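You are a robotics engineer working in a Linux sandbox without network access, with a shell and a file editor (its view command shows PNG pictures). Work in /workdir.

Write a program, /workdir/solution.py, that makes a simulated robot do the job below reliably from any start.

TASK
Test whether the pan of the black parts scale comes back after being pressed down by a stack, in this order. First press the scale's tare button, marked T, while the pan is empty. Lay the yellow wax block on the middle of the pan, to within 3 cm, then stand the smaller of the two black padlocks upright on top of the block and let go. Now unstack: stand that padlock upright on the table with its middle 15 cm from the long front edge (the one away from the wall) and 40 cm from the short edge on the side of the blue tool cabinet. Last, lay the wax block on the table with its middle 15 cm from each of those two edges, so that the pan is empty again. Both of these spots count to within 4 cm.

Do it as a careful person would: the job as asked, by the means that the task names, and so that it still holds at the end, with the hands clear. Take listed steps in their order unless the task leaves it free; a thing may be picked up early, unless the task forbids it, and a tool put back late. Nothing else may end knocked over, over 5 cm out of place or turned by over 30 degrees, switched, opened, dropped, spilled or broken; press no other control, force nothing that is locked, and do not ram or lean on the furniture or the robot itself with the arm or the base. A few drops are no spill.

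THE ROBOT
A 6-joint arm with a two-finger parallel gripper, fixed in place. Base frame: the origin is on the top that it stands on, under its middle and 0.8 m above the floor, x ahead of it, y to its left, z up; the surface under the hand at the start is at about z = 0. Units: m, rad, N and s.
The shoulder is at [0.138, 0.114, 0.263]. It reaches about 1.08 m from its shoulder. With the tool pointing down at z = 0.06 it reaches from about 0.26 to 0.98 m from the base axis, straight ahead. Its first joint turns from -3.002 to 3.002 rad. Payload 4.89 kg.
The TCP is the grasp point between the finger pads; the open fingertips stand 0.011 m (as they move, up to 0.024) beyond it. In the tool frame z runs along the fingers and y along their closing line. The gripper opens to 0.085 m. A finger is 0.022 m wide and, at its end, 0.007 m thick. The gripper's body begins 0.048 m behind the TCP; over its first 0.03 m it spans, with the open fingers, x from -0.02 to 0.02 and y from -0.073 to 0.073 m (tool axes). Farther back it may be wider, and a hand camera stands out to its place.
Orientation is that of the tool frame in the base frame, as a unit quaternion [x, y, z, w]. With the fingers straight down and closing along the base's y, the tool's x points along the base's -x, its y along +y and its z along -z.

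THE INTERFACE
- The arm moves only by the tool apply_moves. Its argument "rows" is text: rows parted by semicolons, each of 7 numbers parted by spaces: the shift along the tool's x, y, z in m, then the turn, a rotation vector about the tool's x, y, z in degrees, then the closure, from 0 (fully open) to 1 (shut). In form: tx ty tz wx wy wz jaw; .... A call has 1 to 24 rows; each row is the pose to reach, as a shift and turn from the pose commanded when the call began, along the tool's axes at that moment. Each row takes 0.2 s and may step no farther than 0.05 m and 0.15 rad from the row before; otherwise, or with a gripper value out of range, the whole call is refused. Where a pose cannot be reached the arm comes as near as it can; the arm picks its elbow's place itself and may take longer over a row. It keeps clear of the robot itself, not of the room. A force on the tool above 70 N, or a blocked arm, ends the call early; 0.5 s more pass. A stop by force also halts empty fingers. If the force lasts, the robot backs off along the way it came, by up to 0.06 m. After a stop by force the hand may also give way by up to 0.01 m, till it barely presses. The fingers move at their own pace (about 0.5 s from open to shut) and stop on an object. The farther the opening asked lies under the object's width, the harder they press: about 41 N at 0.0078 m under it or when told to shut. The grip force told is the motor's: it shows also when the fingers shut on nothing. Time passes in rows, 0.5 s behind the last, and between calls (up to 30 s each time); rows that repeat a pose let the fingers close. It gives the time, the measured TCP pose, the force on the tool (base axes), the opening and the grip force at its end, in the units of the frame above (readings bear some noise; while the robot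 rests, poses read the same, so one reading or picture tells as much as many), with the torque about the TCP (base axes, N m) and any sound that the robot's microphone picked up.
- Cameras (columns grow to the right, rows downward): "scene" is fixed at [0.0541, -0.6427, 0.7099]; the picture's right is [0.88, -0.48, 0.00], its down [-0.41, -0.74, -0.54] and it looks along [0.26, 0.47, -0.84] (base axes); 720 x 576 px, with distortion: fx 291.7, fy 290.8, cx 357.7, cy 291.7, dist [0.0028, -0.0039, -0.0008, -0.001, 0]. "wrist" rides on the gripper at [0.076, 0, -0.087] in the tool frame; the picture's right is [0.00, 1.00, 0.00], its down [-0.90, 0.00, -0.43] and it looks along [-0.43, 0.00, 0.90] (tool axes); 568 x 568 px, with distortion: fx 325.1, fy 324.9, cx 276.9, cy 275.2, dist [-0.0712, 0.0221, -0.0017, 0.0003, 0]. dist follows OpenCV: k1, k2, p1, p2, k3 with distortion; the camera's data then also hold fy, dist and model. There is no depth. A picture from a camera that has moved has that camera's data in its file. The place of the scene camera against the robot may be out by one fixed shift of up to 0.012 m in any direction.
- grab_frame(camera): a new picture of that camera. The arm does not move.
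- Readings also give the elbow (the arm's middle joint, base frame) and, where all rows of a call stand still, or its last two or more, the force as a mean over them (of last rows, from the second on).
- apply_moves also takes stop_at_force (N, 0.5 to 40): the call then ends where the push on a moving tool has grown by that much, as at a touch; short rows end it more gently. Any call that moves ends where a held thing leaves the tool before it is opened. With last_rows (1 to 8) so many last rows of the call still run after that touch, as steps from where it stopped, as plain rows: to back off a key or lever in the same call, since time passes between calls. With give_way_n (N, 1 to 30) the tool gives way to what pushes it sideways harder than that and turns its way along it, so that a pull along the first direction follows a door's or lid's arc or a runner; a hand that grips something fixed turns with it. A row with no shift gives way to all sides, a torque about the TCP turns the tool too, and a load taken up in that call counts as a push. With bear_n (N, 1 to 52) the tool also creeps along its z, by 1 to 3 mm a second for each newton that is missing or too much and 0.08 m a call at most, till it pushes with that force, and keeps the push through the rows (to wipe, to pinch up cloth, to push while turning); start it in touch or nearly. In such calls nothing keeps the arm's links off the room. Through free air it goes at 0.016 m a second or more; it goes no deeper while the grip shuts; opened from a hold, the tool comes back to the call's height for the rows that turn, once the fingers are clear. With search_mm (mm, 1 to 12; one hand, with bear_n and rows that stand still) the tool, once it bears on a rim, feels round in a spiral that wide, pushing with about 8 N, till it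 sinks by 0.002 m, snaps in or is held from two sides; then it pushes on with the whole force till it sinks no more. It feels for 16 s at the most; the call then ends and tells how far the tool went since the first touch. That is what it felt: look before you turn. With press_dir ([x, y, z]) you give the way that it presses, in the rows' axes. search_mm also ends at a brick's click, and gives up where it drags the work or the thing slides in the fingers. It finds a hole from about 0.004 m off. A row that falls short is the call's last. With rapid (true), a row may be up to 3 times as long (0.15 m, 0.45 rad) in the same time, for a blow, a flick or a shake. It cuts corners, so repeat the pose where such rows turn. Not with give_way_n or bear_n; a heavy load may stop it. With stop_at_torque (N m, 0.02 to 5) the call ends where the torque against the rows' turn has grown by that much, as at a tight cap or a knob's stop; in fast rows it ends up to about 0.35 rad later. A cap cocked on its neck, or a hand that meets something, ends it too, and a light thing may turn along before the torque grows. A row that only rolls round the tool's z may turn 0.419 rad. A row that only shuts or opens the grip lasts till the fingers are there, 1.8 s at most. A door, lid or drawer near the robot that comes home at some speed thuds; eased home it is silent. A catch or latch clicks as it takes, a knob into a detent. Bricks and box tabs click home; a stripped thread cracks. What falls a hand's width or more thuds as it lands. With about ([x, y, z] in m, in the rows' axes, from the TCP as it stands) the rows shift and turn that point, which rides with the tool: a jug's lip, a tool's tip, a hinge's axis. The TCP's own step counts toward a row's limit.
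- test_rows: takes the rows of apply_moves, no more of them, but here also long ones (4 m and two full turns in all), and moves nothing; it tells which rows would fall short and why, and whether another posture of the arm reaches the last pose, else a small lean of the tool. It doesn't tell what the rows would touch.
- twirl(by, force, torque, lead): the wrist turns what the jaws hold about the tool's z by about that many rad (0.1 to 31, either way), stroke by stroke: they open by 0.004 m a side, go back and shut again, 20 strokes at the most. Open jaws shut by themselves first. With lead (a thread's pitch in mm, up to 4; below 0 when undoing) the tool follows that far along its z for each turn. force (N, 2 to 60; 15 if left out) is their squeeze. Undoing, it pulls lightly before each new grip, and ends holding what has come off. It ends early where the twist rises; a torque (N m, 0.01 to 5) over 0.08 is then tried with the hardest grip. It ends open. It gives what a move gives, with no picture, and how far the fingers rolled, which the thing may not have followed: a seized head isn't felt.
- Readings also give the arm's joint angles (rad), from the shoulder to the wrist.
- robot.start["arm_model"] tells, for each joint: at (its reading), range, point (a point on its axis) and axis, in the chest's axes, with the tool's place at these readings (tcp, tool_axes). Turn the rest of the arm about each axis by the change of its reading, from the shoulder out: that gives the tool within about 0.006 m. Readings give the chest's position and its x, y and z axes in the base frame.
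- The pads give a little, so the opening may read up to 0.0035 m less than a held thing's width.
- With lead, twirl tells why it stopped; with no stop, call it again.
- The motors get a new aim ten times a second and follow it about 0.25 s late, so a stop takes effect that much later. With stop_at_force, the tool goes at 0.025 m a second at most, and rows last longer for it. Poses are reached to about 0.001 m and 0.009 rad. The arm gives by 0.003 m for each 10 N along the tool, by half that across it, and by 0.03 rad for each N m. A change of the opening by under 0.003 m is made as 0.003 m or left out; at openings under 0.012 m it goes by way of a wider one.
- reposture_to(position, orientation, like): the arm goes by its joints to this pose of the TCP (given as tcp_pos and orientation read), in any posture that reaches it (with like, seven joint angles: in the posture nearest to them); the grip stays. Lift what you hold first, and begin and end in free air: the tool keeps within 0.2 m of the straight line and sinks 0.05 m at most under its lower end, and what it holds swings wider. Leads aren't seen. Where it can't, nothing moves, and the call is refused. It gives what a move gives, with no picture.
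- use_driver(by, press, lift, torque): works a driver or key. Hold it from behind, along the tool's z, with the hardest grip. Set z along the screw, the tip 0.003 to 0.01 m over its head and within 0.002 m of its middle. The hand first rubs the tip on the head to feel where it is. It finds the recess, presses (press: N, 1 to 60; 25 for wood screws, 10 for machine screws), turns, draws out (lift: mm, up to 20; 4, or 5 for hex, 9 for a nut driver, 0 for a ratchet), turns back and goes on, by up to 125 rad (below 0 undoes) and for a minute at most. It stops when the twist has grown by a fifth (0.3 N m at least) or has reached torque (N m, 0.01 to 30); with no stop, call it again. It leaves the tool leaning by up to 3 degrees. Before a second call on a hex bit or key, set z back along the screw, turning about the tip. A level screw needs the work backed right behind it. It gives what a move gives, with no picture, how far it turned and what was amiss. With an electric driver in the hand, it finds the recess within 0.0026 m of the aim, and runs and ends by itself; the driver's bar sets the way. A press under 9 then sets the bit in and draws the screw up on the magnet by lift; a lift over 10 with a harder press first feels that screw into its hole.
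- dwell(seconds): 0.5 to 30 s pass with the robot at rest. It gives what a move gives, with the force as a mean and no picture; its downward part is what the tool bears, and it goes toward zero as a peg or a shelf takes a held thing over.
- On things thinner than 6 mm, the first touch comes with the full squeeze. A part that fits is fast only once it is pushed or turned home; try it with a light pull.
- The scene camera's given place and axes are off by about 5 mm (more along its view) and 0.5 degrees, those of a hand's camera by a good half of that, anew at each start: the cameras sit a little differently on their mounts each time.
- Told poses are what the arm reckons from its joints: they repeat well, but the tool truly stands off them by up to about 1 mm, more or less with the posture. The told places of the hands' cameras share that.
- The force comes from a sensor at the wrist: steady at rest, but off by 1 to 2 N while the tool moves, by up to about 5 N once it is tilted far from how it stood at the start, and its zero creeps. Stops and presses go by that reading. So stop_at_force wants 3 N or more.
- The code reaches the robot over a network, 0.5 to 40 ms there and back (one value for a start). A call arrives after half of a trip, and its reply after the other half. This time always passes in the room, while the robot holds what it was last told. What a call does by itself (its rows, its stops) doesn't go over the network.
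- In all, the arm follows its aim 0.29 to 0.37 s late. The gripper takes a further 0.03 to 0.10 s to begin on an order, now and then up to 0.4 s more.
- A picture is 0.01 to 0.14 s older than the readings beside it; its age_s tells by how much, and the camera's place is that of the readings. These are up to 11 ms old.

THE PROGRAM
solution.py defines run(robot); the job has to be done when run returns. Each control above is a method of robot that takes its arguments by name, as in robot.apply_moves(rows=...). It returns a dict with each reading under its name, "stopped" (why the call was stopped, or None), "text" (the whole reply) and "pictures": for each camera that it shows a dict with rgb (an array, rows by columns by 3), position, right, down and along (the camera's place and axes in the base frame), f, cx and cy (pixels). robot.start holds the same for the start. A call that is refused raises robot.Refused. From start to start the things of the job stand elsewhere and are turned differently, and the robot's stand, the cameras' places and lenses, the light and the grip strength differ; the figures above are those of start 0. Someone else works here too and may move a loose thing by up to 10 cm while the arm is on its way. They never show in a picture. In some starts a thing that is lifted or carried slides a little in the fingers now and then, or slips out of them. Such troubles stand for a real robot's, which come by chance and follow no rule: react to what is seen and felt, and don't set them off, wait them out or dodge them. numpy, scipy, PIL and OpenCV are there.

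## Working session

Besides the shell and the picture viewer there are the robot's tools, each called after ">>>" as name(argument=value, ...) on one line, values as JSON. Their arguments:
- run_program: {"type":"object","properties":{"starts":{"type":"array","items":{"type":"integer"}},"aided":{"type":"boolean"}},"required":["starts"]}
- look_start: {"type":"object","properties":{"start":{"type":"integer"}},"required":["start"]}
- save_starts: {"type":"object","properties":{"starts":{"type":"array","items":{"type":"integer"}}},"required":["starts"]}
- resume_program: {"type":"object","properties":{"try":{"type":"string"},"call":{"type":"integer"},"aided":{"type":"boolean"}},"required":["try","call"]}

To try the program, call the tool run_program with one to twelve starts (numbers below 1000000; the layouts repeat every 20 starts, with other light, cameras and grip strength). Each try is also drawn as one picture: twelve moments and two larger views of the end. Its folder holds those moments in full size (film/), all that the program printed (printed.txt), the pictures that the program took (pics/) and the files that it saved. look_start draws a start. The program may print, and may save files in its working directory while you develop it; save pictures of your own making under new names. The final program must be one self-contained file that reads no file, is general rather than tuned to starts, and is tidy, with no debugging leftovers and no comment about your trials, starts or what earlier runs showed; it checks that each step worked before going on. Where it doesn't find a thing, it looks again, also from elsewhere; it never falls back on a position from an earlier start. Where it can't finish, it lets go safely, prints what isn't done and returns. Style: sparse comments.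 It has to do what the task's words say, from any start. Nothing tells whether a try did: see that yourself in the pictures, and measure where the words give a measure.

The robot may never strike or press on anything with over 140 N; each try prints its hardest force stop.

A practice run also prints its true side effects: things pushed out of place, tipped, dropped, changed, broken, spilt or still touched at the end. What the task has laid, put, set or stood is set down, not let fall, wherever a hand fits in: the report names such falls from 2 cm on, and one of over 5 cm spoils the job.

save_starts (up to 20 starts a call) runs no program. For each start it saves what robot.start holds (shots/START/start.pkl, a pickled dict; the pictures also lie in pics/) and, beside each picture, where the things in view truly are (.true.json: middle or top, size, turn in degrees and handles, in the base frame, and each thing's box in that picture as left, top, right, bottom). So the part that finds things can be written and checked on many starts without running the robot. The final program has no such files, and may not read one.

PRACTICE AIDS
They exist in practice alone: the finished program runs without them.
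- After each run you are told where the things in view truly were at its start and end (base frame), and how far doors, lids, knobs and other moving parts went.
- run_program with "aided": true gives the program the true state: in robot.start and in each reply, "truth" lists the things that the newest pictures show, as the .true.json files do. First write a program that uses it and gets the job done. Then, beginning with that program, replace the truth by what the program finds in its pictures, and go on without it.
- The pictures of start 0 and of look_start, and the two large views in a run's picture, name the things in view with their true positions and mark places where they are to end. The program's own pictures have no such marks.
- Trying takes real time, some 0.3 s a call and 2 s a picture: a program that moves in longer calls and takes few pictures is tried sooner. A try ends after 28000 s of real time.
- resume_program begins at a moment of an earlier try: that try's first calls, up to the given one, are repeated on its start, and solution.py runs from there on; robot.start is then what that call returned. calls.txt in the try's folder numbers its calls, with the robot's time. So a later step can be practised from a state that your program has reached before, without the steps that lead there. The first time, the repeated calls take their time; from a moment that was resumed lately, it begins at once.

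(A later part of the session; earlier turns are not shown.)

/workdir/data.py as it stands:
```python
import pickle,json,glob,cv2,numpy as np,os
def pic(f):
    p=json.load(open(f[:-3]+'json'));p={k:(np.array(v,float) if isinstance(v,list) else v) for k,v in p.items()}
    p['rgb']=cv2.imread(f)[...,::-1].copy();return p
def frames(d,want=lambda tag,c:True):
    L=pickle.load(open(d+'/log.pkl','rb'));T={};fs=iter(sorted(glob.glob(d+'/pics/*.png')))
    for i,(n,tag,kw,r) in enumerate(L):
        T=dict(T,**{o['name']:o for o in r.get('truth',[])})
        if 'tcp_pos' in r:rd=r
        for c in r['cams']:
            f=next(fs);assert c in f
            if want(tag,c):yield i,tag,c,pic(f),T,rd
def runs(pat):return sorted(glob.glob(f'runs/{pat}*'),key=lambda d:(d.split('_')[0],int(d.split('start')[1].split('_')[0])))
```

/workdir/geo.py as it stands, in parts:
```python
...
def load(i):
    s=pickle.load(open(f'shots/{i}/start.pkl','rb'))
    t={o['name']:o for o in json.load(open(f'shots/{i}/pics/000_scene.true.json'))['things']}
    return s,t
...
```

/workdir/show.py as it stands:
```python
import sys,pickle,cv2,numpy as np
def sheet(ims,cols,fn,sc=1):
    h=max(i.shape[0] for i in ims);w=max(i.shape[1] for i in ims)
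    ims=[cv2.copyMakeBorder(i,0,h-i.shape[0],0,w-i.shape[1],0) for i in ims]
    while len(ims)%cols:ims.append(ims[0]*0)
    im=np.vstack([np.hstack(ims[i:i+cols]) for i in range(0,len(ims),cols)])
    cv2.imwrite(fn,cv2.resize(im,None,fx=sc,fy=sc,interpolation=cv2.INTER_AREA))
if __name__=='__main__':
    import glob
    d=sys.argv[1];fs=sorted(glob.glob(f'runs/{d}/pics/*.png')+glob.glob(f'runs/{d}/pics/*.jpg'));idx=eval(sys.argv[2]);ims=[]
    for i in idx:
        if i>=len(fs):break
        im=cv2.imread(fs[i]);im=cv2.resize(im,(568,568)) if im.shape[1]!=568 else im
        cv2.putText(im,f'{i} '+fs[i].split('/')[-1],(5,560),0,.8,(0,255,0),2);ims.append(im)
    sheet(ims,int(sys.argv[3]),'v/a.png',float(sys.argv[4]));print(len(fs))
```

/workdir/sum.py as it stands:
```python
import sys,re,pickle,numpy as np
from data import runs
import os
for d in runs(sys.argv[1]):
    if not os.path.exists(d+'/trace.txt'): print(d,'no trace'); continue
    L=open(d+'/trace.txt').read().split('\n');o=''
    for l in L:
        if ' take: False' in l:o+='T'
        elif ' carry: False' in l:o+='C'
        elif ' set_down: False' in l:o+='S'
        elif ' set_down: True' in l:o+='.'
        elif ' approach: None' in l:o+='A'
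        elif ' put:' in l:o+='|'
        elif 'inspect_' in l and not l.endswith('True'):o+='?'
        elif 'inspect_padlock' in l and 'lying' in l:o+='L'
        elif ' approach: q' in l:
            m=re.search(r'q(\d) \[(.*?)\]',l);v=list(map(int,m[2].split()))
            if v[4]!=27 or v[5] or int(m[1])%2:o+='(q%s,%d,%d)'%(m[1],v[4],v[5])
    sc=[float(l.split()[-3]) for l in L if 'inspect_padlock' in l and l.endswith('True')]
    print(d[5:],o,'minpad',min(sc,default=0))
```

>>> run_program(starts=[61,63,64,65,67,69,70,71,73,75,76,77], aided=true)

```text
start 61: the program ran to its end; ended at 1763 s after 1103 calls; force stops 0; side effects: none; picture: runs/010_start61/film.png
truly, at the start (base frame, m): wax block middle [0.753, -0.628, 0.014], turned 99.0 degrees; parts scale pan top [0.989, -0.369, 0.018], turned -45.0 degrees; small padlock middle [0.444, 0.045, 0.017], turned -170.0 degrees; wooden table top top [0.442, 0.018, 0.0], turned -45.0 degrees; big padlock shackle middle [0.634, -0.121, 0.052], slid to 0.0001 (shut 0.0, open 0.011); twenty-four millimetre spanner middle [0.467, -0.19, 0.005], turned 136.0 degrees; big padlock middle [0.635, -0.122, 0.019], turned -37.0 degrees; large lock nut middle [0.619, -0.307, 0.013], turned -45.0 degrees; small lock nut middle [0.679, -0.367, 0.012], turned -45.0 degrees; small padlock shackle middle [0.444, 0.045, 0.044], slid to 0.0001 (shut 0.0, open 0.008); washer middle [0.784, -0.243, 0.015], turned -45.0 degrees; bolt middle [0.818, -0.22, 0.023], turned -35.0 degrees; steel parts dish middle [0.806, -0.24, 0.021], turned -45.0 degrees; nut middle [0.813, -0.264, 0.018], turned -45.0 degrees; wing nut middle [0.739, -0.428, 0.018], turned -45.0 degrees
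truly, at the end (base frame, m): wax block middle [0.964, -0.386, 0.032], turned 137.0 degrees; parts scale pan top [0.989, -0.369, 0.018], turned -45.0 degrees; small padlock middle [0.953, -0.399, 0.063], turned -48.0 degrees; wooden table top top [0.442, 0.018, 0.0], turned -45.0 degrees; twenty-two millimetre spanner middle [0.266, 0.0, 0.004], turned -43.0 degrees; seventeen millimetre spanner middle [0.434, 0.162, 0.003], turned -64.0 degrees; blue padlock shackle middle [0.144, 0.255, 0.009], slid to 0.0001 (shut 0.0, open 0.009); blue padlock middle [0.156, 0.286, 0.009], turned -20.0 degrees; blue padlock key middle [0.163, 0.305, 0.009], turned -20.0 degrees; small padlock key middle [0.368, 0.324, 0.001], turned 25.0 degrees; big padlock key middle [0.312, 0.339, 0.001], turned 65.0 degrees; nineteen millimetre spanner middle [0.525, 0.189, 0.004], turned -95.0 degrees; twenty-four millimetre spanner middle [0.467, -0.19, 0.005], turned 136.0 degrees; big padlock shackle middle [0.634, -0.121, 0.052], slid to 0.0001 (shut 0.0, open 0.011); big padlock middle [0.635, -0.122, 0.019], turned -37.0 degrees; safety goggles middle [0.404, 0.447, 0.02], turned -30.0 degrees
truly, parts that move: big padlock shackle slides from 0 (shut) to 11 (open) mm: 0.1 at the start, 0.1 to 0.1 on the way, 0.1 at the end; small padlock shackle slides from 0 (shut) to 8 (open) mm: 0.1 at the start, 0.1 to 0.1 on the way, 0.1 at the end; blue padlock shackle slides from 0 (shut) to 9 (open) mm: 0.1 at the start, 0.1 to 0.1 on the way, 0.1 at the end; hasp turns from 0 (shut) to 175 (open) degrees: 0 at the start, 0 to 0 on the way, 0 at the end; green padlock shackle slides from 0 (shut) to 8 (open) mm: 0.1 at the start, 0.1 to 0.1 on the way, 0.1 at the end; parts scale tare button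 slides from 0 (shut) to 2 (open) mm: -0 at the start, -0 to -0 on the way, -0 at the end; bench lamp switch slides from 0 (shut) to 2 (open) mm: -0 at the start, -0 to -0 on the way, -0 at the end; wooden box lid turns from 0 (shut) to 105 (open) degrees: -0 at the start, -0 to -0 on the way, -0 at the end
Not done: unstack them onto their spots. Reason: row 1 steps farther than a row can; nothing moved.

start 63: the program ran to its end; ended at 265 s after 150 calls; force stops 0; side effects: none; picture: runs/010_start63/film.png
truly, at the start (base frame, m): parts scale tare button middle [0.883, -0.41, 0.019], slid to -0.0 (shut 0.0, open 0.002); wax block middle [0.705, -0.6, 0.014], turned 172.0 degrees; parts scale pan top [0.918, -0.298, 0.018], turned -45.0 degrees; small padlock middle [0.373, 0.116, 0.017], turned -170.0 degrees; wooden table top top [0.371, 0.089, 0.0], turned -45.0 degrees; small lock nut middle [0.608, -0.297, 0.012], turned -45.0 degrees; wing nut middle [0.668, -0.357, 0.018], turned -45.0 degrees; large lock nut middle [0.548, -0.237, 0.013], turned -45.0 degrees; twenty-four millimetre spanner middle [0.397, -0.119, 0.005], turned 136.0 degrees
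truly, at the end (base frame, m): parts scale tare button middle [0.883, -0.41, 0.019], slid to -0.0 (shut 0.0, open 0.002); wax block middle [0.614, -0.554, 0.014], turned 170.0 degrees; parts scale pan top [0.918, -0.298, 0.018], turned -45.0 degrees; small padlock middle [0.441, -0.377, 0.017], turned -90.0 degrees; wooden table top top [0.371, 0.089, 0.0], turned -45.0 degrees; small padlock shackle middle [0.441, -0.376, 0.044], slid to 0.0001 (shut 0.0, open 0.008); wing nut middle [0.668, -0.357, 0.018], turned -45.0 degrees; small lock nut middle [0.608, -0.297, 0.012], turned -45.0 degrees; large lock nut middle [0.548, -0.237, 0.013], turned -45.0 degrees; nut middle [0.743, -0.193, 0.018], turned -45.0 degrees; washer middle [0.713, -0.172, 0.015], turned -45.0 degrees; parts scale middle [0.905, -0.311, 0.009], turned -45.0 degrees; steel parts dish middle [0.735, -0.169, 0.021], turned -45.0 degrees
truly, parts that move: parts scale tare button slides from 0 (shut) to 2 (open) mm: -0 at the start, -0 to -0 on the way, -0 at the end; big padlock shackle slides from 0 (shut) to 11 (open) mm: 0.1 at the start, 0.1 to 0.1 on the way, 0.1 at the end; small padlock shackle slides from 0 (shut) to 8 (open) mm: 0.1 at the start, 0.1 to 0.1 on the way, 0.1 at the end; blue padlock shackle slides from 0 (shut) to 9 (open) mm: 0.1 at the start, 0.1 to 0.1 on the way, 0.1 at the end; hasp turns from 0 (shut) to 175 (open) degrees: 0 at the start, 0 to 0 on the way, 0 at the end; green padlock shackle slides from 0 (shut) to 8 (open) mm: 0.1 at the start, 0.1 to 0.1 on the way, 0.1 at the end; bench lamp switch slides from 0 (shut) to 2 (open) mm: -0 at the start, -0 to -0 on the way, -0 at the end
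Done.

start 64: the program ran to its end; ended at 222 s after 120 calls; force stops 0; side effects: none; picture: runs/010_start64/film.png
truly, at the start (base frame, m): parts scale tare button middle [0.919, -0.446, 0.019], slid to -0.0 (shut 0.0, open 0.002); wax block middle [0.379, -0.455, 0.014], turned 104.0 degrees; parts scale pan top [0.953, -0.333, 0.018], turned -45.0 degrees; small padlock middle [0.408, 0.081, 0.017], turned -170.0 degrees; wooden table top top [0.407, 0.053, 0.0], turned -45.0 degrees; big padlock shackle middle [0.599, -0.086, 0.052], slid to 0.0001 (shut 0.0, open 0.011); big padlock middle [0.599, -0.086, 0.019], turned -37.0 degrees; large lock nut middle [0.583, -0.272, 0.013], turned -45.0 degrees; twenty-four millimetre spanner middle [0.432, -0.155, 0.005], turned 136.0 degrees; small lock nut middle [0.644, -0.332, 0.012], turned -45.0 degrees; washer middle [0.748, -0.208, 0.015], turned -45.0 degrees; bolt middle [0.782, -0.185, 0.023], turned -35.0 degrees; steel parts dish middle [0.771, -0.205, 0.021], turned -45.0 degrees; nut middle [0.778, -0.229, 0.018], turned -45.0 degrees; small padlock shackle middle [0.409, 0.081, 0.044], slid to 0.0001 (shut 0.0, open 0.008); wing nut middle [0.704, -0.392, 0.018], turned -45.0 degrees
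truly, at the end (base frame, m): wax block middle [0.651, -0.591, 0.014], turned 24.0 degrees; small padlock middle [0.475, -0.414, 0.017], turned -75.0 degrees; wooden table top top [0.407, 0.053, 0.0], turned -45.0 degrees; wing nut middle [0.704, -0.392, 0.018], turned -45.0 degrees; small padlock shackle middle [0.474, -0.414, 0.044], slid to 0.0001 (shut 0.0, open 0.008); small lock nut middle [0.644, -0.332, 0.012], turned -45.0 degrees; large lock nut middle [0.583, -0.272, 0.013], turned -45.0 degrees; nut middle [0.778, -0.229, 0.018], turned -45.0 degrees; parts scale middle [0.941, -0.346, 0.009], turned -45.0 degrees; washer middle [0.748, -0.208, 0.015], turned -45.0 degrees
truly, parts that move: parts scale tare button slides from 0 (shut) to 2 (open) mm: -0 at the start, -0 to 1.8 on the way, -0 at the end; big padlock shackle slides from 0 (shut) to 11 (open) mm: 0.1 at the start, 0.1 to 0.1 on the way, 0.1 at the end; small padlock shackle slides from 0 (shut) to 8 (open) mm: 0.1 at the start, 0.1 to 0.1 on the way, 0.1 at the end; blue padlock shackle slides from 0 (shut) to 9 (open) mm: 0.1 at the start, 0.1 to 0.1 on the way, 0.1 at the end; bench lamp switch slides from 0 (shut) to 2 (open) mm: -0 at the start, -0 to -0 on the way, -0 at the end
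Done.

start 65: the program ran to its end; ended at 221 s after 121 calls; force stops 0; side effects: none; picture: runs/010_start65/film.png
truly, at the start (base frame, m): parts scale tare button middle [0.919, -0.446, 0.019], slid to -0.0 (shut 0.0, open 0.002); wax block middle [0.415, -0.421, 0.014], turned 121.0 degrees; parts scale pan top [0.953, -0.333, 0.018], turned -45.0 degrees; small padlock middle [0.408, 0.081, 0.017], turned -170.0 degrees; wooden table top top [0.407, 0.053, 0.0], turned -45.0 degrees; big padlock shackle middle [0.599, -0.086, 0.052], slid to 0.0001 (shut 0.0, open 0.011); small padlock shackle middle [0.409, 0.081, 0.044], slid to 0.0001 (shut 0.0, open 0.008); twenty-four millimetre spanner middle [0.432, -0.155, 0.005], turned 136.0 degrees; big padlock middle [0.599, -0.086, 0.019], turned -37.0 degrees; large lock nut middle [0.583, -0.272, 0.013], turned -45.0 degrees; twenty-two millimetre spanner middle [0.231, 0.035, 0.004], turned -43.0 degrees; seventeen millimetre spanner middle [0.399, 0.197, 0.003], turned -64.0 degrees; nineteen millimetre spanner middle [0.489, 0.224, 0.004], turned -95.0 degrees; small lock nut middle [0.644, -0.332, 0.012], turned -45.0 degrees; washer middle [0.748, -0.208, 0.015], turned -45.0 degrees
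truly, at the end (base frame, m): parts scale tare button middle [0.919, -0.446, 0.019], slid to -0.0 (shut 0.0, open 0.002); wax block middle [0.651, -0.592, 0.014], turned 24.0 degrees; parts scale pan top [0.953, -0.333, 0.018], turned -45.0 degrees; small padlock middle [0.475, -0.418, 0.017], turned -75.0 degrees; small padlock shackle middle [0.475, -0.417, 0.044], slid to 0.0001 (shut 0.0, open 0.008); wing nut middle [0.704, -0.392, 0.018], turned -45.0 degrees; small lock nut middle [0.644, -0.332, 0.012], turned -45.0 degrees; large lock nut middle [0.583, -0.272, 0.013], turned -45.0 degrees; nut middle [0.778, -0.229, 0.018], turned -45.0 degrees; parts scale middle [0.941, -0.346, 0.009], turned -45.0 degrees; washer middle [0.748, -0.208, 0.015], turned -45.0 degrees
truly, parts that move: parts scale tare button slides from 0 (shut) to 2 (open) mm: -0 at the start, -0 to 1.7 on the way, -0 at the end; big padlock shackle slides from 0 (shut) to 11 (open) mm: 0.1 at the start, 0.1 to 0.1 on the way, 0.1 at the end; small padlock shackle slides from 0 (shut) to 8 (open) mm: 0.1 at the start, 0.1 to 0.1 on the way, 0.1 at the end; blue padlock shackle slides from 0 (shut) to 9 (open) mm: 0.1 at the start, 0.1 to 0.1 on the way, 0.1 at the end; hasp turns from 0 (shut) to 175 (open) degrees: 0 at the start, 0 to 0 on the way, 0 at the end; bench lamp switch slides from 0 (shut) to 2 (open) mm: -0 at the start, -0 to -0 on the way, -0 at the end
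Done.

start 67: the program ran to its end; ended at 231 s after 125 calls; force stops 0; side effects: none; picture: runs/010_start67/film.png
truly, at the start (base frame, m): parts scale tare button middle [0.954, -0.482, 0.019], slid to -0.0 (shut 0.0, open 0.002); wax block middle [0.631, -0.564, 0.014], turned -1.0 degrees; parts scale pan top [0.989, -0.369, 0.018], turned -45.0 degrees; small padlock middle [0.444, 0.045, 0.017], turned -170.0 degrees; wooden table top top [0.442, 0.018, 0.0], turned -45.0 degrees; twenty-four millimetre spanner middle [0.467, -0.19, 0.005], turned 136.0 degrees; large lock nut middle [0.619, -0.308, 0.013], turned -45.0 degrees; small lock nut middle [0.679, -0.368, 0.012], turned -45.0 degrees; big padlock middle [0.635, -0.122, 0.019], turned -37.0 degrees; wing nut middle [0.739, -0.428, 0.018], turned -45.0 degrees; small padlock shackle middle [0.444, 0.045, 0.044], slid to 0.0001 (shut 0.0, open 0.008); twenty-two millimetre spanner middle [0.266, 0.0, 0.004], turned -43.0 degrees; washer middle [0.783, -0.243, 0.015], turned -45.0 degrees
truly, at the end (base frame, m): parts scale tare button middle [0.954, -0.482, 0.019], slid to -0.0 (shut 0.0, open 0.002); wax block middle [0.685, -0.629, 0.014], turned 0.0 degrees; small padlock middle [0.512, -0.451, 0.017], turned -70.0 degrees; wooden table top top [0.442, 0.018, 0.0], turned -45.0 degrees; small padlock shackle middle [0.511, -0.45, 0.044], slid to 0.0001 (shut 0.0, open 0.008); wing nut middle [0.739, -0.428, 0.018], turned -45.0 degrees; small lock nut middle [0.679, -0.368, 0.012], turned -45.0 degrees; parts scale middle [0.976, -0.382, 0.009], turned -45.0 degrees; steel parts dish middle [0.806, -0.24, 0.021], turned -45.0 degrees
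truly, parts that move: parts scale tare button slides from 0 (shut) to 2 (open) mm: -0 at the start, -0 to 0.7 on the way, -0 at the end; small padlock shackle slides from 0 (shut) to 8 (open) mm: 0.1 at the start, 0.1 to 0.1 on the way, 0.1 at the end; big padlock shackle slides from 0 (shut) to 11 (open) mm: 0.1 at the start, 0.1 to 0.1 on the way, 0.1 at the end; blue padlock shackle slides from 0 (shut) to 9 (open) mm: 0.1 at the start, 0.1 to 0.1 on the way, 0.1 at the end; bench lamp switch slides from 0 (shut) to 2 (open) mm: -0 at the start, -0 to -0 on the way, -0 at the end
Done.

start 69: the program ran to its end; ended at 1097 s after 688 calls; force stops 0; side effects: none; picture: runs/010_start69/film.png
truly, at the start (base frame, m): parts scale tare button middle [0.883, -0.41, 0.019], slid to -0.0 (shut 0.0, open 0.002); wax block middle [0.654, -0.483, 0.014], turned -62.0 degrees; parts scale pan top [0.918, -0.298, 0.018], turned -45.0 degrees; small padlock middle [0.373, 0.116, 0.017], turned -170.0 degrees; wooden table top top [0.371, 0.089, 0.0], turned -45.0 degrees; small lock nut middle [0.608, -0.297, 0.012], turned -45.0 degrees; wing nut middle [0.668, -0.357, 0.018], turned -45.0 degrees; large lock nut middle [0.548, -0.237, 0.013], turned -45.0 degrees
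truly, at the end (base frame, m): wax block middle [0.617, -0.572, 0.014], turned -74.0 degrees; parts scale pan top [0.918, -0.298, 0.018], turned -45.0 degrees; small padlock middle [0.441, -0.396, 0.017], turned -85.0 degrees; wooden table top top [0.371, 0.089, 0.0], turned -45.0 degrees; wing nut middle [0.668, -0.357, 0.018], turned -45.0 degrees; small padlock shackle middle [0.441, -0.395, 0.044], slid to 0.0001 (shut 0.0, open 0.008); small lock nut middle [0.608, -0.297, 0.012], turned -45.0 degrees; large lock nut middle [0.548, -0.237, 0.013], turned -45.0 degrees; parts scale middle [0.905, -0.311, 0.009], turned -45.0 degrees; nut middle [0.743, -0.193, 0.018], turned -45.0 degrees
truly, parts that move: parts scale tare button slides from 0 (shut) to 2 (open) mm: -0 at the start, -0 to -0 on the way, -0 at the end; big padlock shackle slides from 0 (shut) to 11 (open) mm: 0.1 at the start, 0.1 to 0.1 on the way, 0.1 at the end; small padlock shackle slides from 0 (shut) to 8 (open) mm: 0.1 at the start, 0.1 to 0.1 on the way, 0.1 at the end; blue padlock shackle slides from 0 (shut) to 9 (open) mm: 0.1 at the start, 0.1 to 0.1 on the way, 0.1 at the end; bench lamp switch slides from 0 (shut) to 2 (open) mm: -0 at the start, -0 to -0 on the way, -0 at the end; degreaser spray trigger turns from 0 (shut) to 20 (open) degrees: -0 at the start, -0 to -0 on the way, -0 at the end
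Done.

start 70: the program ran to its end; ended at 219 s after 118 calls; force stops 0; side effects: none; picture: runs/010_start70/film.png
truly, at the start (base frame, m): parts scale tare button middle [0.883, -0.41, 0.019], slid to -0.0 (shut 0.0, open 0.002); wax block middle [0.617, -0.588, 0.014], turned 12.0 degrees; parts scale pan top [0.918, -0.298, 0.018], turned -45.0 degrees; small padlock middle [0.373, 0.116, 0.017], turned -170.0 degrees; wooden table top top [0.371, 0.089, 0.0], turned -45.0 degrees; big padlock shackle middle [0.563, -0.05, 0.052], slid to 0.0001 (shut 0.0, open 0.011); small padlock shackle middle [0.374, 0.116, 0.044], slid to 0.0001 (shut 0.0, open 0.008); big padlock middle [0.564, -0.051, 0.019], turned -37.0 degrees; nineteen millimetre spanner middle [0.454, 0.259, 0.004], turned -95.0 degrees; seventeen millimetre spanner middle [0.363, 0.232, 0.003], turned -64.0 degrees; bench lamp plug middle [0.875, 0.31, 0.1], turned -45.0 degrees; bolt middle [0.747, -0.15, 0.023], turned -35.0 degrees; twenty-four millimetre spanner middle [0.397, -0.119, 0.005], turned 136.0 degrees
truly, at the end (base frame, m): wax block middle [0.617, -0.562, 0.014], turned 10.0 degrees; small padlock middle [0.44, -0.382, 0.017], turned -85.0 degrees; wooden table top top [0.371, 0.089, 0.0], turned -45.0 degrees; small padlock shackle middle [0.44, -0.382, 0.044], slid to 0.0001 (shut 0.0, open 0.008); wing nut middle [0.668, -0.357, 0.018], turned -45.0 degrees; small lock nut middle [0.608, -0.297, 0.012], turned -45.0 degrees; parts scale middle [0.905, -0.311, 0.009], turned -45.0 degrees
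truly, parts that move: parts scale tare button slides from 0 (shut) to 2 (open) mm: -0 at the start, -0 to 1.2 on the way, -0 at the end; big padlock shackle slides from 0 (shut) to 11 (open) mm: 0.1 at the start, 0.1 to 0.1 on the way, 0.1 at the end; small padlock shackle slides from 0 (shut) to 8 (open) mm: 0.1 at the start, 0.1 to 0.1 on the way, 0.1 at the end; blue padlock shackle slides from 0 (shut) to 9 (open) mm: 0.1 at the start, 0.1 to 0.1 on the way, 0.1 at the end; bench lamp switch slides from 0 (shut) to 2 (open) mm: -0 at the start, -0 to -0 on the way, -0 at the end
Done.

start 71: the program ran to its end; ended at 296 s after 165 calls; force stops 0; side effects: none; picture: runs/010_start71/film.png
truly, at the start (base frame, m): wax block middle [0.514, -0.479, 0.014], turned -118.0 degrees; small padlock middle [0.408, 0.081, 0.017], turned -170.0 degrees; wooden table top top [0.407, 0.053, 0.0], turned -45.0 degrees; big padlock shackle middle [0.599, -0.086, 0.052], slid to 0.0001 (shut 0.0, open 0.011); big padlock middle [0.599, -0.086, 0.019], turned -37.0 degrees; small padlock shackle middle [0.409, 0.081, 0.044], slid to 0.0001 (shut 0.0, open 0.008); nineteen millimetre spanner middle [0.489, 0.224, 0.004], turned -95.0 degrees; seventeen millimetre spanner middle [0.399, 0.197, 0.003], turned -64.0 degrees; twenty-four millimetre spanner middle [0.432, -0.155, 0.005], turned 136.0 degrees; bolt middle [0.782, -0.185, 0.023], turned -35.0 degrees; washer middle [0.748, -0.208, 0.015], turned -45.0 degrees; steel parts dish middle [0.771, -0.205, 0.021], turned -45.0 degrees; nut middle [0.778, -0.229, 0.018], turned -45.0 degrees; large lock nut middle [0.583, -0.272, 0.013], turned -45.0 degrees; bench lamp plug middle [0.911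, 0.275, 0.1], turned -45.0 degrees; bench lamp cord middle [0.971, 0.081, 0.008]
truly, at the end (base frame, m): wax block middle [0.654, -0.594, 0.014], turned -165.0 degrees; parts scale pan top [0.953, -0.333, 0.018], turned -45.0 degrees; small padlock middle [0.474, -0.419, 0.017], turned -15.0 degrees; wooden table top top [0.407, 0.053, 0.0], turned -45.0 degrees; small padlock shackle middle [0.474, -0.419, 0.044], slid to 0.0001 (shut 0.0, open 0.008); wing nut middle [0.704, -0.392, 0.018], turned -45.0 degrees; small lock nut middle [0.644, -0.332, 0.012], turned -45.0 degrees; large lock nut middle [0.583, -0.272, 0.013], turned -45.0 degrees; parts scale middle [0.941, -0.346, 0.009], turned -45.0 degrees; washer middle [0.748, -0.208, 0.015], turned -45.0 degrees
truly, parts that move: big padlock shackle slides from 0 (shut) to 11 (open) mm: 0.1 at the start, 0.1 to 0.1 on the way, 0.1 at the end; small padlock shackle slides from 0 (shut) to 8 (open) mm: 0.1 at the start, 0.1 to 0.1 on the way, 0.1 at the end; blue padlock shackle slides from 0 (shut) to 9 (open) mm: 0.1 at the start, 0.1 to 0.1 on the way, 0.1 at the end; hasp turns from 0 (shut) to 175 (open) degrees: 0 at the start, 0 to 0 on the way, 0 at the end; green padlock shackle slides from 0 (shut) to 8 (open) mm: 0.1 at the start, 0.1 to 0.1 on the way, 0.1 at the end; bench lamp switch slides from 0 (shut) to 2 (open) mm: -0 at the start, -0 to -0 on the way, -0 at the end; parts scale tare button slides from 0 (shut) to 2 (open) mm: -0 at the start, -0 to -0 on the way, -0 at the end; small padlock cylinder turns from 0 (shut) to 75 (open) degrees: -0 at the start, -0 to -0 on the way, -0 at the end
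Done.

start 73: the program ran to its end; ended at 231 s after 121 calls; force stops 0; side effects: none; picture: runs/010_start73/film.png
truly, at the start (base frame, m): parts scale tare button middle [0.919, -0.446, 0.019], slid to -0.0 (shut 0.0, open 0.002); wax block middle [0.667, -0.528, 0.014], turned 151.0 degrees; parts scale pan top [0.953, -0.334, 0.018], turned -45.0 degrees; small padlock middle [0.408, 0.08, 0.017], turned -170.0 degrees; wooden table top top [0.407, 0.053, 0.0], turned -45.0 degrees; large lock nut middle [0.583, -0.272, 0.013], turned -45.0 degrees; small lock nut middle [0.643, -0.332, 0.012], turned -45.0 degrees; big padlock shackle middle [0.599, -0.086, 0.052], slid to 0.0001 (shut 0.0, open 0.011); twenty-four millimetre spanner middle [0.432, -0.155, 0.005], turned 136.0 degrees; big padlock middle [0.599, -0.086, 0.019], turned -37.0 degrees; wing nut middle [0.704, -0.392, 0.018], turned -45.0 degrees; washer middle [0.748, -0.208, 0.015], turned -45.0 degrees; nut middle [0.778, -0.229, 0.018], turned -45.0 degrees; steel parts dish middle [0.771, -0.205, 0.021], turned -45.0 degrees; bolt middle [0.782, -0.185, 0.023], turned -35.0 degrees; small padlock shackle middle [0.409, 0.081, 0.044], slid to 0.0001 (shut 0.0, open 0.008)
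truly, at the end (base frame, m): parts scale tare button middle [0.919, -0.446, 0.019], slid to -0.0 (shut 0.0, open 0.002); wax block middle [0.651, -0.595, 0.014], turned 165.0 degrees; small padlock middle [0.476, -0.42, 0.017], turned -75.0 degrees; wooden table top top [0.407, 0.053, 0.0], turned -45.0 degrees; small padlock shackle middle [0.476, -0.419, 0.044], slid to 0.0001 (shut 0.0, open 0.008); wing nut middle [0.704, -0.392, 0.018], turned -45.0 degrees; small lock nut middle [0.643, -0.332, 0.012], turned -45.0 degrees; parts scale middle [0.94, -0.346, 0.009], turned -45.0 degrees; steel parts dish middle [0.771, -0.205, 0.021], turned -45.0 degrees
truly, parts that move: parts scale tare button slides from 0 (shut) to 2 (open) mm: -0 at the start, -0 to 1.3 on the way, -0 at the end; big padlock shackle slides from 0 (shut) to 11 (open) mm: 0.1 at the start, 0.1 to 0.1 on the way, 0.1 at the end; small padlock shackle slides from 0 (shut) to 8 (open) mm: 0.1 at the start, 0.1 to 0.1 on the way, 0.1 at the end; blue padlock shackle slides from 0 (shut) to 9 (open) mm: 0.1 at the start, 0.1 to 0.1 on the way, 0.1 at the end; bench lamp switch slides from 0 (shut) to 2 (open) mm: -0 at the start, -0 to -0 on the way, -0 at the end
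Done.

start 75: the program ran to its end; ended at 534 s after 267 calls; force stops 0; side effects: padlock tipped; picture: runs/010_start75/film.png
truly, at the start (base frame, m): parts scale tare button middle [0.919, -0.517, 0.019], slid to -0.0 (shut 0.0, open 0.002); wax block middle [0.492, -0.665, 0.014], turned -11.0 degrees; parts scale pan top [0.953, -0.404, 0.018], turned -45.0 degrees; small padlock middle [0.408, 0.01, 0.017], turned -170.0 degrees; wooden table top top [0.407, -0.018, 0.0], turned -45.0 degrees; small padlock shackle middle [0.409, 0.01, 0.044], slid to 0.0001 (shut 0.0, open 0.008); big padlock shackle middle [0.599, -0.156, 0.052], slid to 0.0001 (shut 0.0, open 0.011); nineteen millimetre spanner middle [0.489, 0.153, 0.004], turned -95.0 degrees; big padlock middle [0.599, -0.157, 0.019], turned -37.0 degrees; seventeen millimetre spanner middle [0.399, 0.126, 0.003], turned -64.0 degrees; bench lamp plug middle [0.911, 0.204, 0.1], turned -45.0 degrees; twenty-four millimetre spanner middle [0.432, -0.225, 0.005], turned 136.0 degrees; bolt middle [0.782, -0.256, 0.023], turned -35.0 degrees
truly, at the end (base frame, m): parts scale tare button middle [0.919, -0.516, 0.019], slid to -0.0 (shut 0.0, open 0.002); wax block middle [0.956, -0.403, 0.032], turned -5.0 degrees; parts scale pan top [0.953, -0.404, 0.018], turned -45.0 degrees; small padlock middle [0.856, -0.526, 0.008], turned -130.0 degrees; wooden table top top [0.407, -0.018, 0.0], turned -45.0 degrees; small padlock shackle middle [0.878, -0.543, 0.007], slid to 0.0001 (shut 0.0, open 0.008); parts scale middle [0.941, -0.417, 0.009], turned -45.0 degrees; wing nut middle [0.704, -0.463, 0.018], turned -45.0 degrees; nut middle [0.778, -0.3, 0.018], turned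 -45.0 degrees; small lock nut middle [0.644, -0.403, 0.012], turned -45.0 degrees; steel parts dish middle [0.771, -0.275, 0.021], turned -45.0 degrees; washer middle [0.748, -0.278, 0.015], turned -45.0 degrees; bolt middle [0.782, -0.256, 0.023], turned -35.0 degrees; large lock nut middle [0.583, -0.343, 0.013], turned -45.0 degrees; bench lamp middle [1.054, -0.191, 0.228], turned -135.0 degrees
truly, parts that move: parts scale tare button slides from 0 (shut) to 2 (open) mm: -0 at the start, -0 to 1.8 on the way, -0 at the end; small padlock shackle slides from 0 (shut) to 8 (open) mm: 0.1 at the start, 0.1 to 0.1 on the way, 0.1 at the end; big padlock shackle slides from 0 (shut) to 11 (open) mm: 0.1 at the start, 0.1 to 0.1 on the way, 0.1 at the end; blue padlock shackle slides from 0 (shut) to 9 (open) mm: 0.1 at the start, 0.1 to 0.1 on the way, 0.1 at the end; bench lamp switch slides from 0 (shut) to 2 (open) mm: -0 at the start, -0 to -0 on the way, -0 at the end; small padlock cylinder turns from 0 (shut) to 75 (open) degrees: -0 at the start, -0 to -0 on the way, -0 at the end
Not done: stack the block and the padlock on the pan; unstack them onto their spots. Reason: it would not come to rest in its place.

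start 76: the program ran to its end; ended at 228 s after 121 calls; force stops 0; side effects: none; picture: runs/010_start76/film.png
truly, at the start (base frame, m): wax block middle [0.571, -0.443, 0.014], turned -119.0 degrees; parts scale pan top [0.989, -0.369, 0.018], turned -45.0 degrees; small padlock middle [0.444, 0.045, 0.017], turned -170.0 degrees; wooden table top top [0.442, 0.018, 0.0], turned -45.0 degrees; twenty-four millimetre spanner middle [0.467, -0.19, 0.005], turned 136.0 degrees; large lock nut middle [0.619, -0.307, 0.013], turned -45.0 degrees; big padlock shackle middle [0.634, -0.121, 0.052], slid to 0.0001 (shut 0.0, open 0.011); small lock nut middle [0.679, -0.367, 0.012], turned -45.0 degrees; big padlock middle [0.635, -0.122, 0.019], turned -37.0 degrees; twenty-two millimetre spanner middle [0.266, 0.0, 0.004], turned -43.0 degrees; small padlock shackle middle [0.444, 0.045, 0.044], slid to 0.0001 (shut 0.0, open 0.008); wing nut middle [0.739, -0.428, 0.018], turned -45.0 degrees
truly, at the end (base frame, m): wax block middle [0.687, -0.63, 0.014], turned -170.0 degrees; parts scale pan top [0.989, -0.369, 0.018], turned -45.0 degrees; small padlock middle [0.51, -0.453, 0.017], turned -70.0 degrees; wooden table top top [0.442, 0.018, 0.0], turned -45.0 degrees; wing nut middle [0.739, -0.428, 0.018], turned -45.0 degrees; small lock nut middle [0.679, -0.367, 0.012], turned -45.0 degrees; parts scale middle [0.976, -0.381, 0.009], turned -45.0 degrees; steel parts dish middle [0.806, -0.24, 0.021], turned -45.0 degrees
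truly, parts that move: big padlock shackle slides from 0 (shut) to 11 (open) mm: 0.1 at the start, 0.1 to 0.1 on the way, 0.1 at the end; small padlock shackle slides from 0 (shut) to 8 (open) mm: 0.1 at the start, 0.1 to 0.1 on the way, 0.1 at the end; blue padlock shackle slides from 0 (shut) to 9 (open) mm: 0.1 at the start, 0.1 to 0.1 on the way, 0.1 at the end; hasp turns from 0 (shut) to 175 (open) degrees: 0 at the start, 0 to 0 on the way, 0 at the end; green padlock shackle slides from 0 (shut) to 8 (open) mm: 0.1 at the start, 0.1 to 0.1 on the way, 0.1 at the end; parts scale tare button slides from 0 (shut) to 2 (open) mm: -0 at the start, -0 to -0 on the way, -0 at the end; bench lamp switch slides from 0 (shut) to 2 (open) mm: -0 at the start, -0 to -0 on the way, -0 at the end
Done.

start 77: the program ran to its end; ended at 229 s after 123 calls; force stops 0; side effects: none; picture: runs/010_start77/film.png
truly, at the start (base frame, m): parts scale tare button middle [0.919, -0.446, 0.019], slid to -0.0 (shut 0.0, open 0.002); wax block middle [0.436, -0.526, 0.014], turned 54.0 degrees; parts scale pan top [0.953, -0.334, 0.018], turned -45.0 degrees; small padlock middle [0.408, 0.08, 0.017], turned -170.0 degrees; wooden table top top [0.407, 0.053, 0.0], turned -45.0 degrees; twenty-four millimetre spanner middle [0.432, -0.155, 0.005], turned 136.0 degrees
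truly, at the end (base frame, m): parts scale tare button middle [0.919, -0.446, 0.019], slid to -0.0 (shut 0.0, open 0.002); wax block middle [0.65, -0.592, 0.014], turned 25.0 degrees; parts scale pan top [0.953, -0.334, 0.018], turned -45.0 degrees; small padlock middle [0.473, -0.419, 0.017], turned -75.0 degrees; wooden table top top [0.407, 0.053, 0.0], turned -45.0 degrees; small padlock shackle middle [0.473, -0.418, 0.044], slid to 0.0001 (shut 0.0, open 0.008); wing nut middle [0.704, -0.392, 0.018], turned -45.0 degrees; small lock nut middle [0.643, -0.332, 0.012], turned -45.0 degrees; parts scale middle [0.94, -0.346, 0.009], turned -45.0 degrees
truly, parts that move: parts scale tare button slides from 0 (shut) to 2 (open) mm: -0 at the start, -0 to 1 on the way, -0 at the end; small padlock shackle slides from 0 (shut) to 8 (open) mm: 0.1 at the start, 0.1 to 0.1 on the way, 0.1 at the end; big padlock shackle slides from 0 (shut) to 11 (open) mm: 0.1 at the start, 0.1 to 0.1 on the way, 0.1 at the end; blue padlock shackle slides from 0 (shut) to 9 (open) mm: 0.1 at the start, 0.1 to 0.1 on the way, 0.1 at the end; wooden box lid turns from 0 (shut) to 105 (open) degrees: -0 at the start, -0 to -0 on the way, -0 at the end; hasp turns from 0 (shut) to 175 (open) degrees: 0 at the start, 0 to 0 on the way, 0 at the end; bench lamp switch slides from 0 (shut) to 2 (open) mm: -0 at the start, -0 to -0 on the way, -0 at the end
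Done.
```

```bash
cd /workdir; sort -n /tmp/mem.txt | tail -1; python sum.py 010 | cut -c1-260; grep -v small_padlocks runs/010_start61/trace.txt | cut -c1-130 | sed -n '4,30p'
```

```text
2402
010_start61 .|.|C??????????????(q0,27,8)T???????????????A????????????A?????????????A?????????????A??????????????(q3,15,-4)T????????????(q2,27,4)T????? minpad 1.07
010_start63 T.|C.|.|.||| minpad 1.05
010_start64 .|.|.|.||| minpad 1.11
010_start65 .|.|.|.||| minpad 1.07
010_start67 ?.|.|.|.||| minpad 1.07
010_start69 ????????????????A.|??????????????.|.????????????????|.|???????????????|| minpad 0.68
010_start70 .|.|.|.||| minpad 1.01
010_start71 .|CL(q2,52,0)..|.|C.||| minpad 0.81
010_start73 .|.|.|.||| minpad 0.99
010_start75 C.|CL(q0,27,3)TL(q0,27,3)TL(q0,27,-3)TL(q0,27,3)TL(q0,27,-3)TL(q0,27,3)TL(q0,27,-3)TL(q0,27,3)TL(q0,27,-3)TL(q0,27,3)TL(q0,27,-3)TL(q0,27,3)TL(q0,27,-3)T minpad 1.02
010_start76 .|.|.|.||| minpad 1.03
010_start77 .|.|.|.||| minpad 1.08
corner [ 687 -843    0] wax [ 755 -627    0  -82] 1.00 padlock [446  46   0  12] 1.07 decoys ['[ 634 -120    0  146] 1.11', '[ 633
 38 p17 t66 tare: None
 40 p18 t69 inspect_wax: [ 755 -628    0  -82] 1.00 -> True
 40 p18 t69 plan: q0 [ 755 -624   29  -82   27    0] -> [ 990 -365   47  315   27    0]
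 42 p19 t72 approach: q0 [ 755 -624   29  -82   27    0] -> [ 990 -365   47  315   27    0]
 45 p19 t78 take: True w=0.0532 None
 46 p19 t82 carry: True w=0.0532 None
 47 p19 t84 set_down: True w=0.0532 row's line, as far along as the tool got
 51 p20 t88 inspect_wax: [ 997 -369   18  -45] 1.00 -> True
 51 p20 t88 put: None
 57 p23 t100 inspect_padlock: [447  46   0  10] 1.07 -> True
 57 p23 t100 plan: q2 [453  47  35 196  27   0] -> [ 992 -365   81  320   27    0]
 59 p24 t105 plan: q2 [449  46  35 190  27   0] -> [ 992 -365   81  320   27    0]
 61 p25 t106 approach: q2 [449  46  35 190  27   0] -> [ 992 -365   81  320   27    0]
 64 p25 t112 take: True w=0.0150 None
 66 p25 t122 carry: True w=0.0150 None
 67 p25 t124 set_down: True w=0.0150 row's line, as far along as the tool got
 75 p28 t131 inspect_padlock: [ 999 -368   46  138] 1.16 -> True
 75 p28 t131 put: None
 82 p32 t137 inspect_padlock: [ 999 -367   46  138] 1.17 -> True
 82 p32 t137 plan: q2 [ 994 -363   81  318   27    0] -> [ 508 -449   35  290   27    0]
 84 p33 t140 approach: q2 [ 994 -363   81  318   27    0] -> [ 508 -449   35  290   27    0]
 87 p33 t146 take: True w=0.0150 None
 88 p33 t147 carry: False w=0.0056 e commanded pose is now the measured one
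 96 p36 t157 inspect_padlock: None -> None
104 p40 t168 inspect_padlock: None -> None
110 p43 t178 inspect_padlock: None -> None
```

```bash
cd /workdir; grep -v small_padlocks runs/010_start69/trace.txt | cut -c1-130 | sed -n '3,20p'; echo; grep -v "small_padlocks\|plan:" runs/010_start75/trace.txt | cut -c1-130 | sed -n '12,34p'
```

```text
 44 p22 t78 inspect_padlock: [1095 -148    0   54] 0.57 -> False
 56 p28 t97 inspect_padlock: [ 783 -115    0  138] 0.54 -> False
 76 p38 t127 inspect_padlock: [ 783 -116    0  140] 0.55 -> False
 96 p48 t157 inspect_padlock: None -> None
102 p51 t166 inspect_padlock: [ 782 -114    0  136] 0.54 -> False
110 p55 t178 inspect_padlock: [369 116   0   2] 0.76 -> False
120 p60 t192 inspect_padlock: [394 495   0  95] 0.67 -> False
134 p67 t216 inspect_padlock: [1091 -148    0   44] 0.69 -> False
142 p71 t228 inspect_padlock: [1092 -150    0   47] 0.70 -> False
154 p77 t246 inspect_padlock: [1090 -149    0   45] 0.74 -> False
162 p81 t259 inspect_padlock: [ 782 -115    0  135] 0.57 -> False
168 p84 t268 inspect_padlock: None -> None
188 p94 t299 inspect_padlock: [ 780 -113    0  138] 0.55 -> False
196 p98 t312 inspect_padlock: [370 116   0   0] 0.76 -> False
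204 p102 t324 inspect_padlock: [117 122   0  46] lying 0.65 -> False
212 p106 t337 explore: None
corner [ 618 -781    0] wax [ 653 -496    0  118] 1.00 padlock [370 116   0   0] 0.76 decoys ['[568 -57   0 142] 1.34', '[560 -52 
217 p106 t349 tare: None

 54 p20 t96 take: True w=0.0528 None
 56 p20 t102 carry: True w=0.0508 None
 57 p20 t104 set_down: True w=0.0508 row's line, as far along as the tool got
 61 p21 t108 inspect_wax: [ 955 -403   18   -4] 1.00 -> True
 61 p21 t108 put: None
 67 p24 t118 inspect_padlock: [405   6   0  12] 1.08 -> True
 71 p26 t125 approach: q2 [417   7  35 192  27   0] -> [ 949 -403   81  355   27    0]
 74 p26 t130 take: True w=0.0151 None
 77 p26 t143 carry: False w=0.0067 e commanded pose is now the measured one
 91 p32 t162 inspect_padlock: [ 855 -526    0  320] lying 1.26 -> True
 93 p33 t166 approach: q0 [ 850 -524   29  330   27    3] -> [ 552 -501   29    0   27    0]
 95 p33 t171 take: False w=0.0632 row's line, as far along as the tool got
103 p36 t180 inspect_padlock: [ 856 -525    0  320] lying 1.21 -> True
107 p37 t196 approach: q0 [ 852 -521   29  310   27    3] -> [ 559 -496   29  265   27    0]
109 p37 t200 take: False w=0.0632 row's line, as far along as the tool got
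117 p40 t210 inspect_padlock: [ 858 -525    0  320] lying 1.18 -> True
121 p41 t226 approach: q0 [ 853 -522   29  330   27   -3] -> [ 552 -502   29    0   27    0]
123 p41 t230 take: False w=0.0632 row's line, as far along as the tool got
131 p44 t240 inspect_padlock: [ 856 -525    0  320] lying 1.17 -> True
135 p45 t255 approach: q0 [ 853 -522   29  310   27    3] -> [ 559 -496   29  265   27    0]
137 p45 t259 take: False w=0.0632 row's line, as far along as the tool got
145 p48 t270 inspect_padlock: [ 858 -525    0  319] lying 1.18 -> True
149 p49 t286 approach: q0 [ 853 -522   29  329   27   -3] -> [ 552 -502   29    0   27    0]
```

```bash
cd /workdir; cat > ms.py <<'EOF'
import sys,glob,cv2
from show import sheet
ims=[]
for d,idx in eval(sys.argv[1]):
    fs=sorted(glob.glob(f'runs/{d}/pics/*.png'),key=lambda f:(int(f.split('/')[-1].split('_')[0]),f))
    for i in idx:
        im=cv2.resize(cv2.imread(fs[i]),(568,568));cv2.putText(im,f'{d} {i}',(5,560),0,.8,(0,255,0),2);ims.append(im)
sheet(ims,int(sys.argv[2]),'v/a.png',float(sys.argv[3]))
EOF
python ms.py "[('010_start61',[33,34,35,36]),('010_start69',[15,16,17,53]),('010_start75',[30,31,32,33])]" 4 0.85; python - <<'EOF'
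import pickle,numpy as np
L=pickle.load(open('runs/010_start61/log.pkl','rb'))
for i in range(84,92):
    n,_,kw,r=L[i]
    print(i,n,r.get('tcp_pos'),r.get('force'),r.get('heard'),r.get('stopped'),[(o['name'],o['centre'],o.get('yaw'),o.get('tilt')) for o in r.get('truth',[]) if o['name'] in('wax block','small padlock')])
print(L[88][2]['rows'][:400])
for l in L[-4:]:print(l[0],l[2].get('rows','')[:80],l[3]['text'][:600] if l is L[-3] else '')
EOF
```

```text
84 grab_frame None None None None [('wax block', [0.994, -0.37, 0.032], 135.0, 0), ('small padlock', [0.996, -0.369, 0.063], -40.0, 0)]
85 apply_moves [0.9937, -0.3638, 0.1411] [-0.2, -0.5, 0.3] None None [('wax block', [0.994, -0.37, 0.032], 135.0, 0), ('small padlock', [0.996, -0.369, 0.063], -40.0, 0)]
86 apply_moves [0.9944, -0.3629, 0.0804] [0.6, -0.4, -0.3] None None [('wax block', [0.994, -0.37, 0.032], 135.0, 0), ('small padlock', [0.996, -0.369, 0.063], -40.0, 0)]
87 apply_moves [0.9944, -0.3629, 0.0806] [0.2, -0.1, 0.5] None None [('wax block', [0.996, -0.368, 0.032], 135.0, 0), ('small padlock', [0.998, -0.367, 0.063], -42.0, 1)]
88 apply_moves [0.9415, -0.3857, 0.1063] [1.1, 0.1, 0.8] None stopped in row 6: the held thing left the tool; the commanded pose is now the measured one [('wax block', [0.964, -0.386, 0.032], 137.0, 0), ('small padlock', [0.953, -0.399, 0.063], -48.0, 1)]
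89 apply_moves [0.9416, -0.3856, 0.1062] [0.3, -0.2, 0.4] None None [('wax block', [0.964, -0.386, 0.032], 137.0, 0), ('small padlock', [0.953, -0.399, 0.063], -48.0, 0)]
90 apply_moves [0.9418, -0.386, 0.1501] [-0.3, 0.4, -0.2] None None [('wax block', [0.964, -0.386, 0.032], 137.0, 0), ('small padlock', [0.953, -0.399, 0.063], -48.0, 0)]
91 apply_moves [0.9259, -0.3696, 0.1226] [0.0, -0.4, 1.0] None None [('wax block', [0.964, -0.386, 0.032], 137.0, 0), ('small padlock', [0.953, -0.399, 0.063], -48.0, 0)]
0.00258 0.00001 -0.00511 -0.00000 0.00000 0.00000 0.92941; 0.00884 0.00003 -0.01751 -0.00000 0.00000 0.00000 0.92941; 0.01142 0.00003 -0.02262 -0.00000 0.00000 0.00000 0.92941; 0.00714 0.00926 -0.02477 -0.20525 -0.00061 0.40695 0.92941; -0.00286 0.03190 -0.02978 -0.72550 -0.00216 1.43784 0.92941; -0.01194 0.05979 -0.03433 -1.40985 -0.00418 2.79366 0.92941; -0.01723 0.08888 -0.03694 -2.16929 -0.006
grab_frame  
apply_moves 0.00275 -0.00003 -0.00531 -0.00000 -0.00000 0.00000 0.00000; 0.00943 -0.00009 -0 t: 1761.5
tcp_pos: [0.261, 0.0539, 0.1657]
orientation: [0.753, -0.615, 0.18, 0.147]
force: [1.1, -1.0, -0.1]
ft_torque: [0.08, 0.14, 0.01]
grip_width: 0.0851
grip_force: 0.2
joint angles: [0.145, -0.459, 0.0, 2.773, 2.344, 2.04, -1.634]
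elbow: [-0.127, -0.02, 0.6439]
out of reach, approached as far as the arm can: row 13 (row 13: the arm would meet the robot's body; short by 0.033 m and 0.07 rad)
joints allow a turn about the tool's z of: [4.538, -1.396]
chest position: [0.0, -0.0001, 0.263]
chest axes: [[1.0, -0.0001, 0.0], [0.0001, 1.0, 0.0], [0.0, 0.0, 1.0]]
apply_moves 0 0 0 0 0 0 0.0000 
apply_moves -0.00357 -0.00000 0.00699 0.00000 -0.00000 -0.00000 0.00000; -0.00714 -0.00000 0 
```

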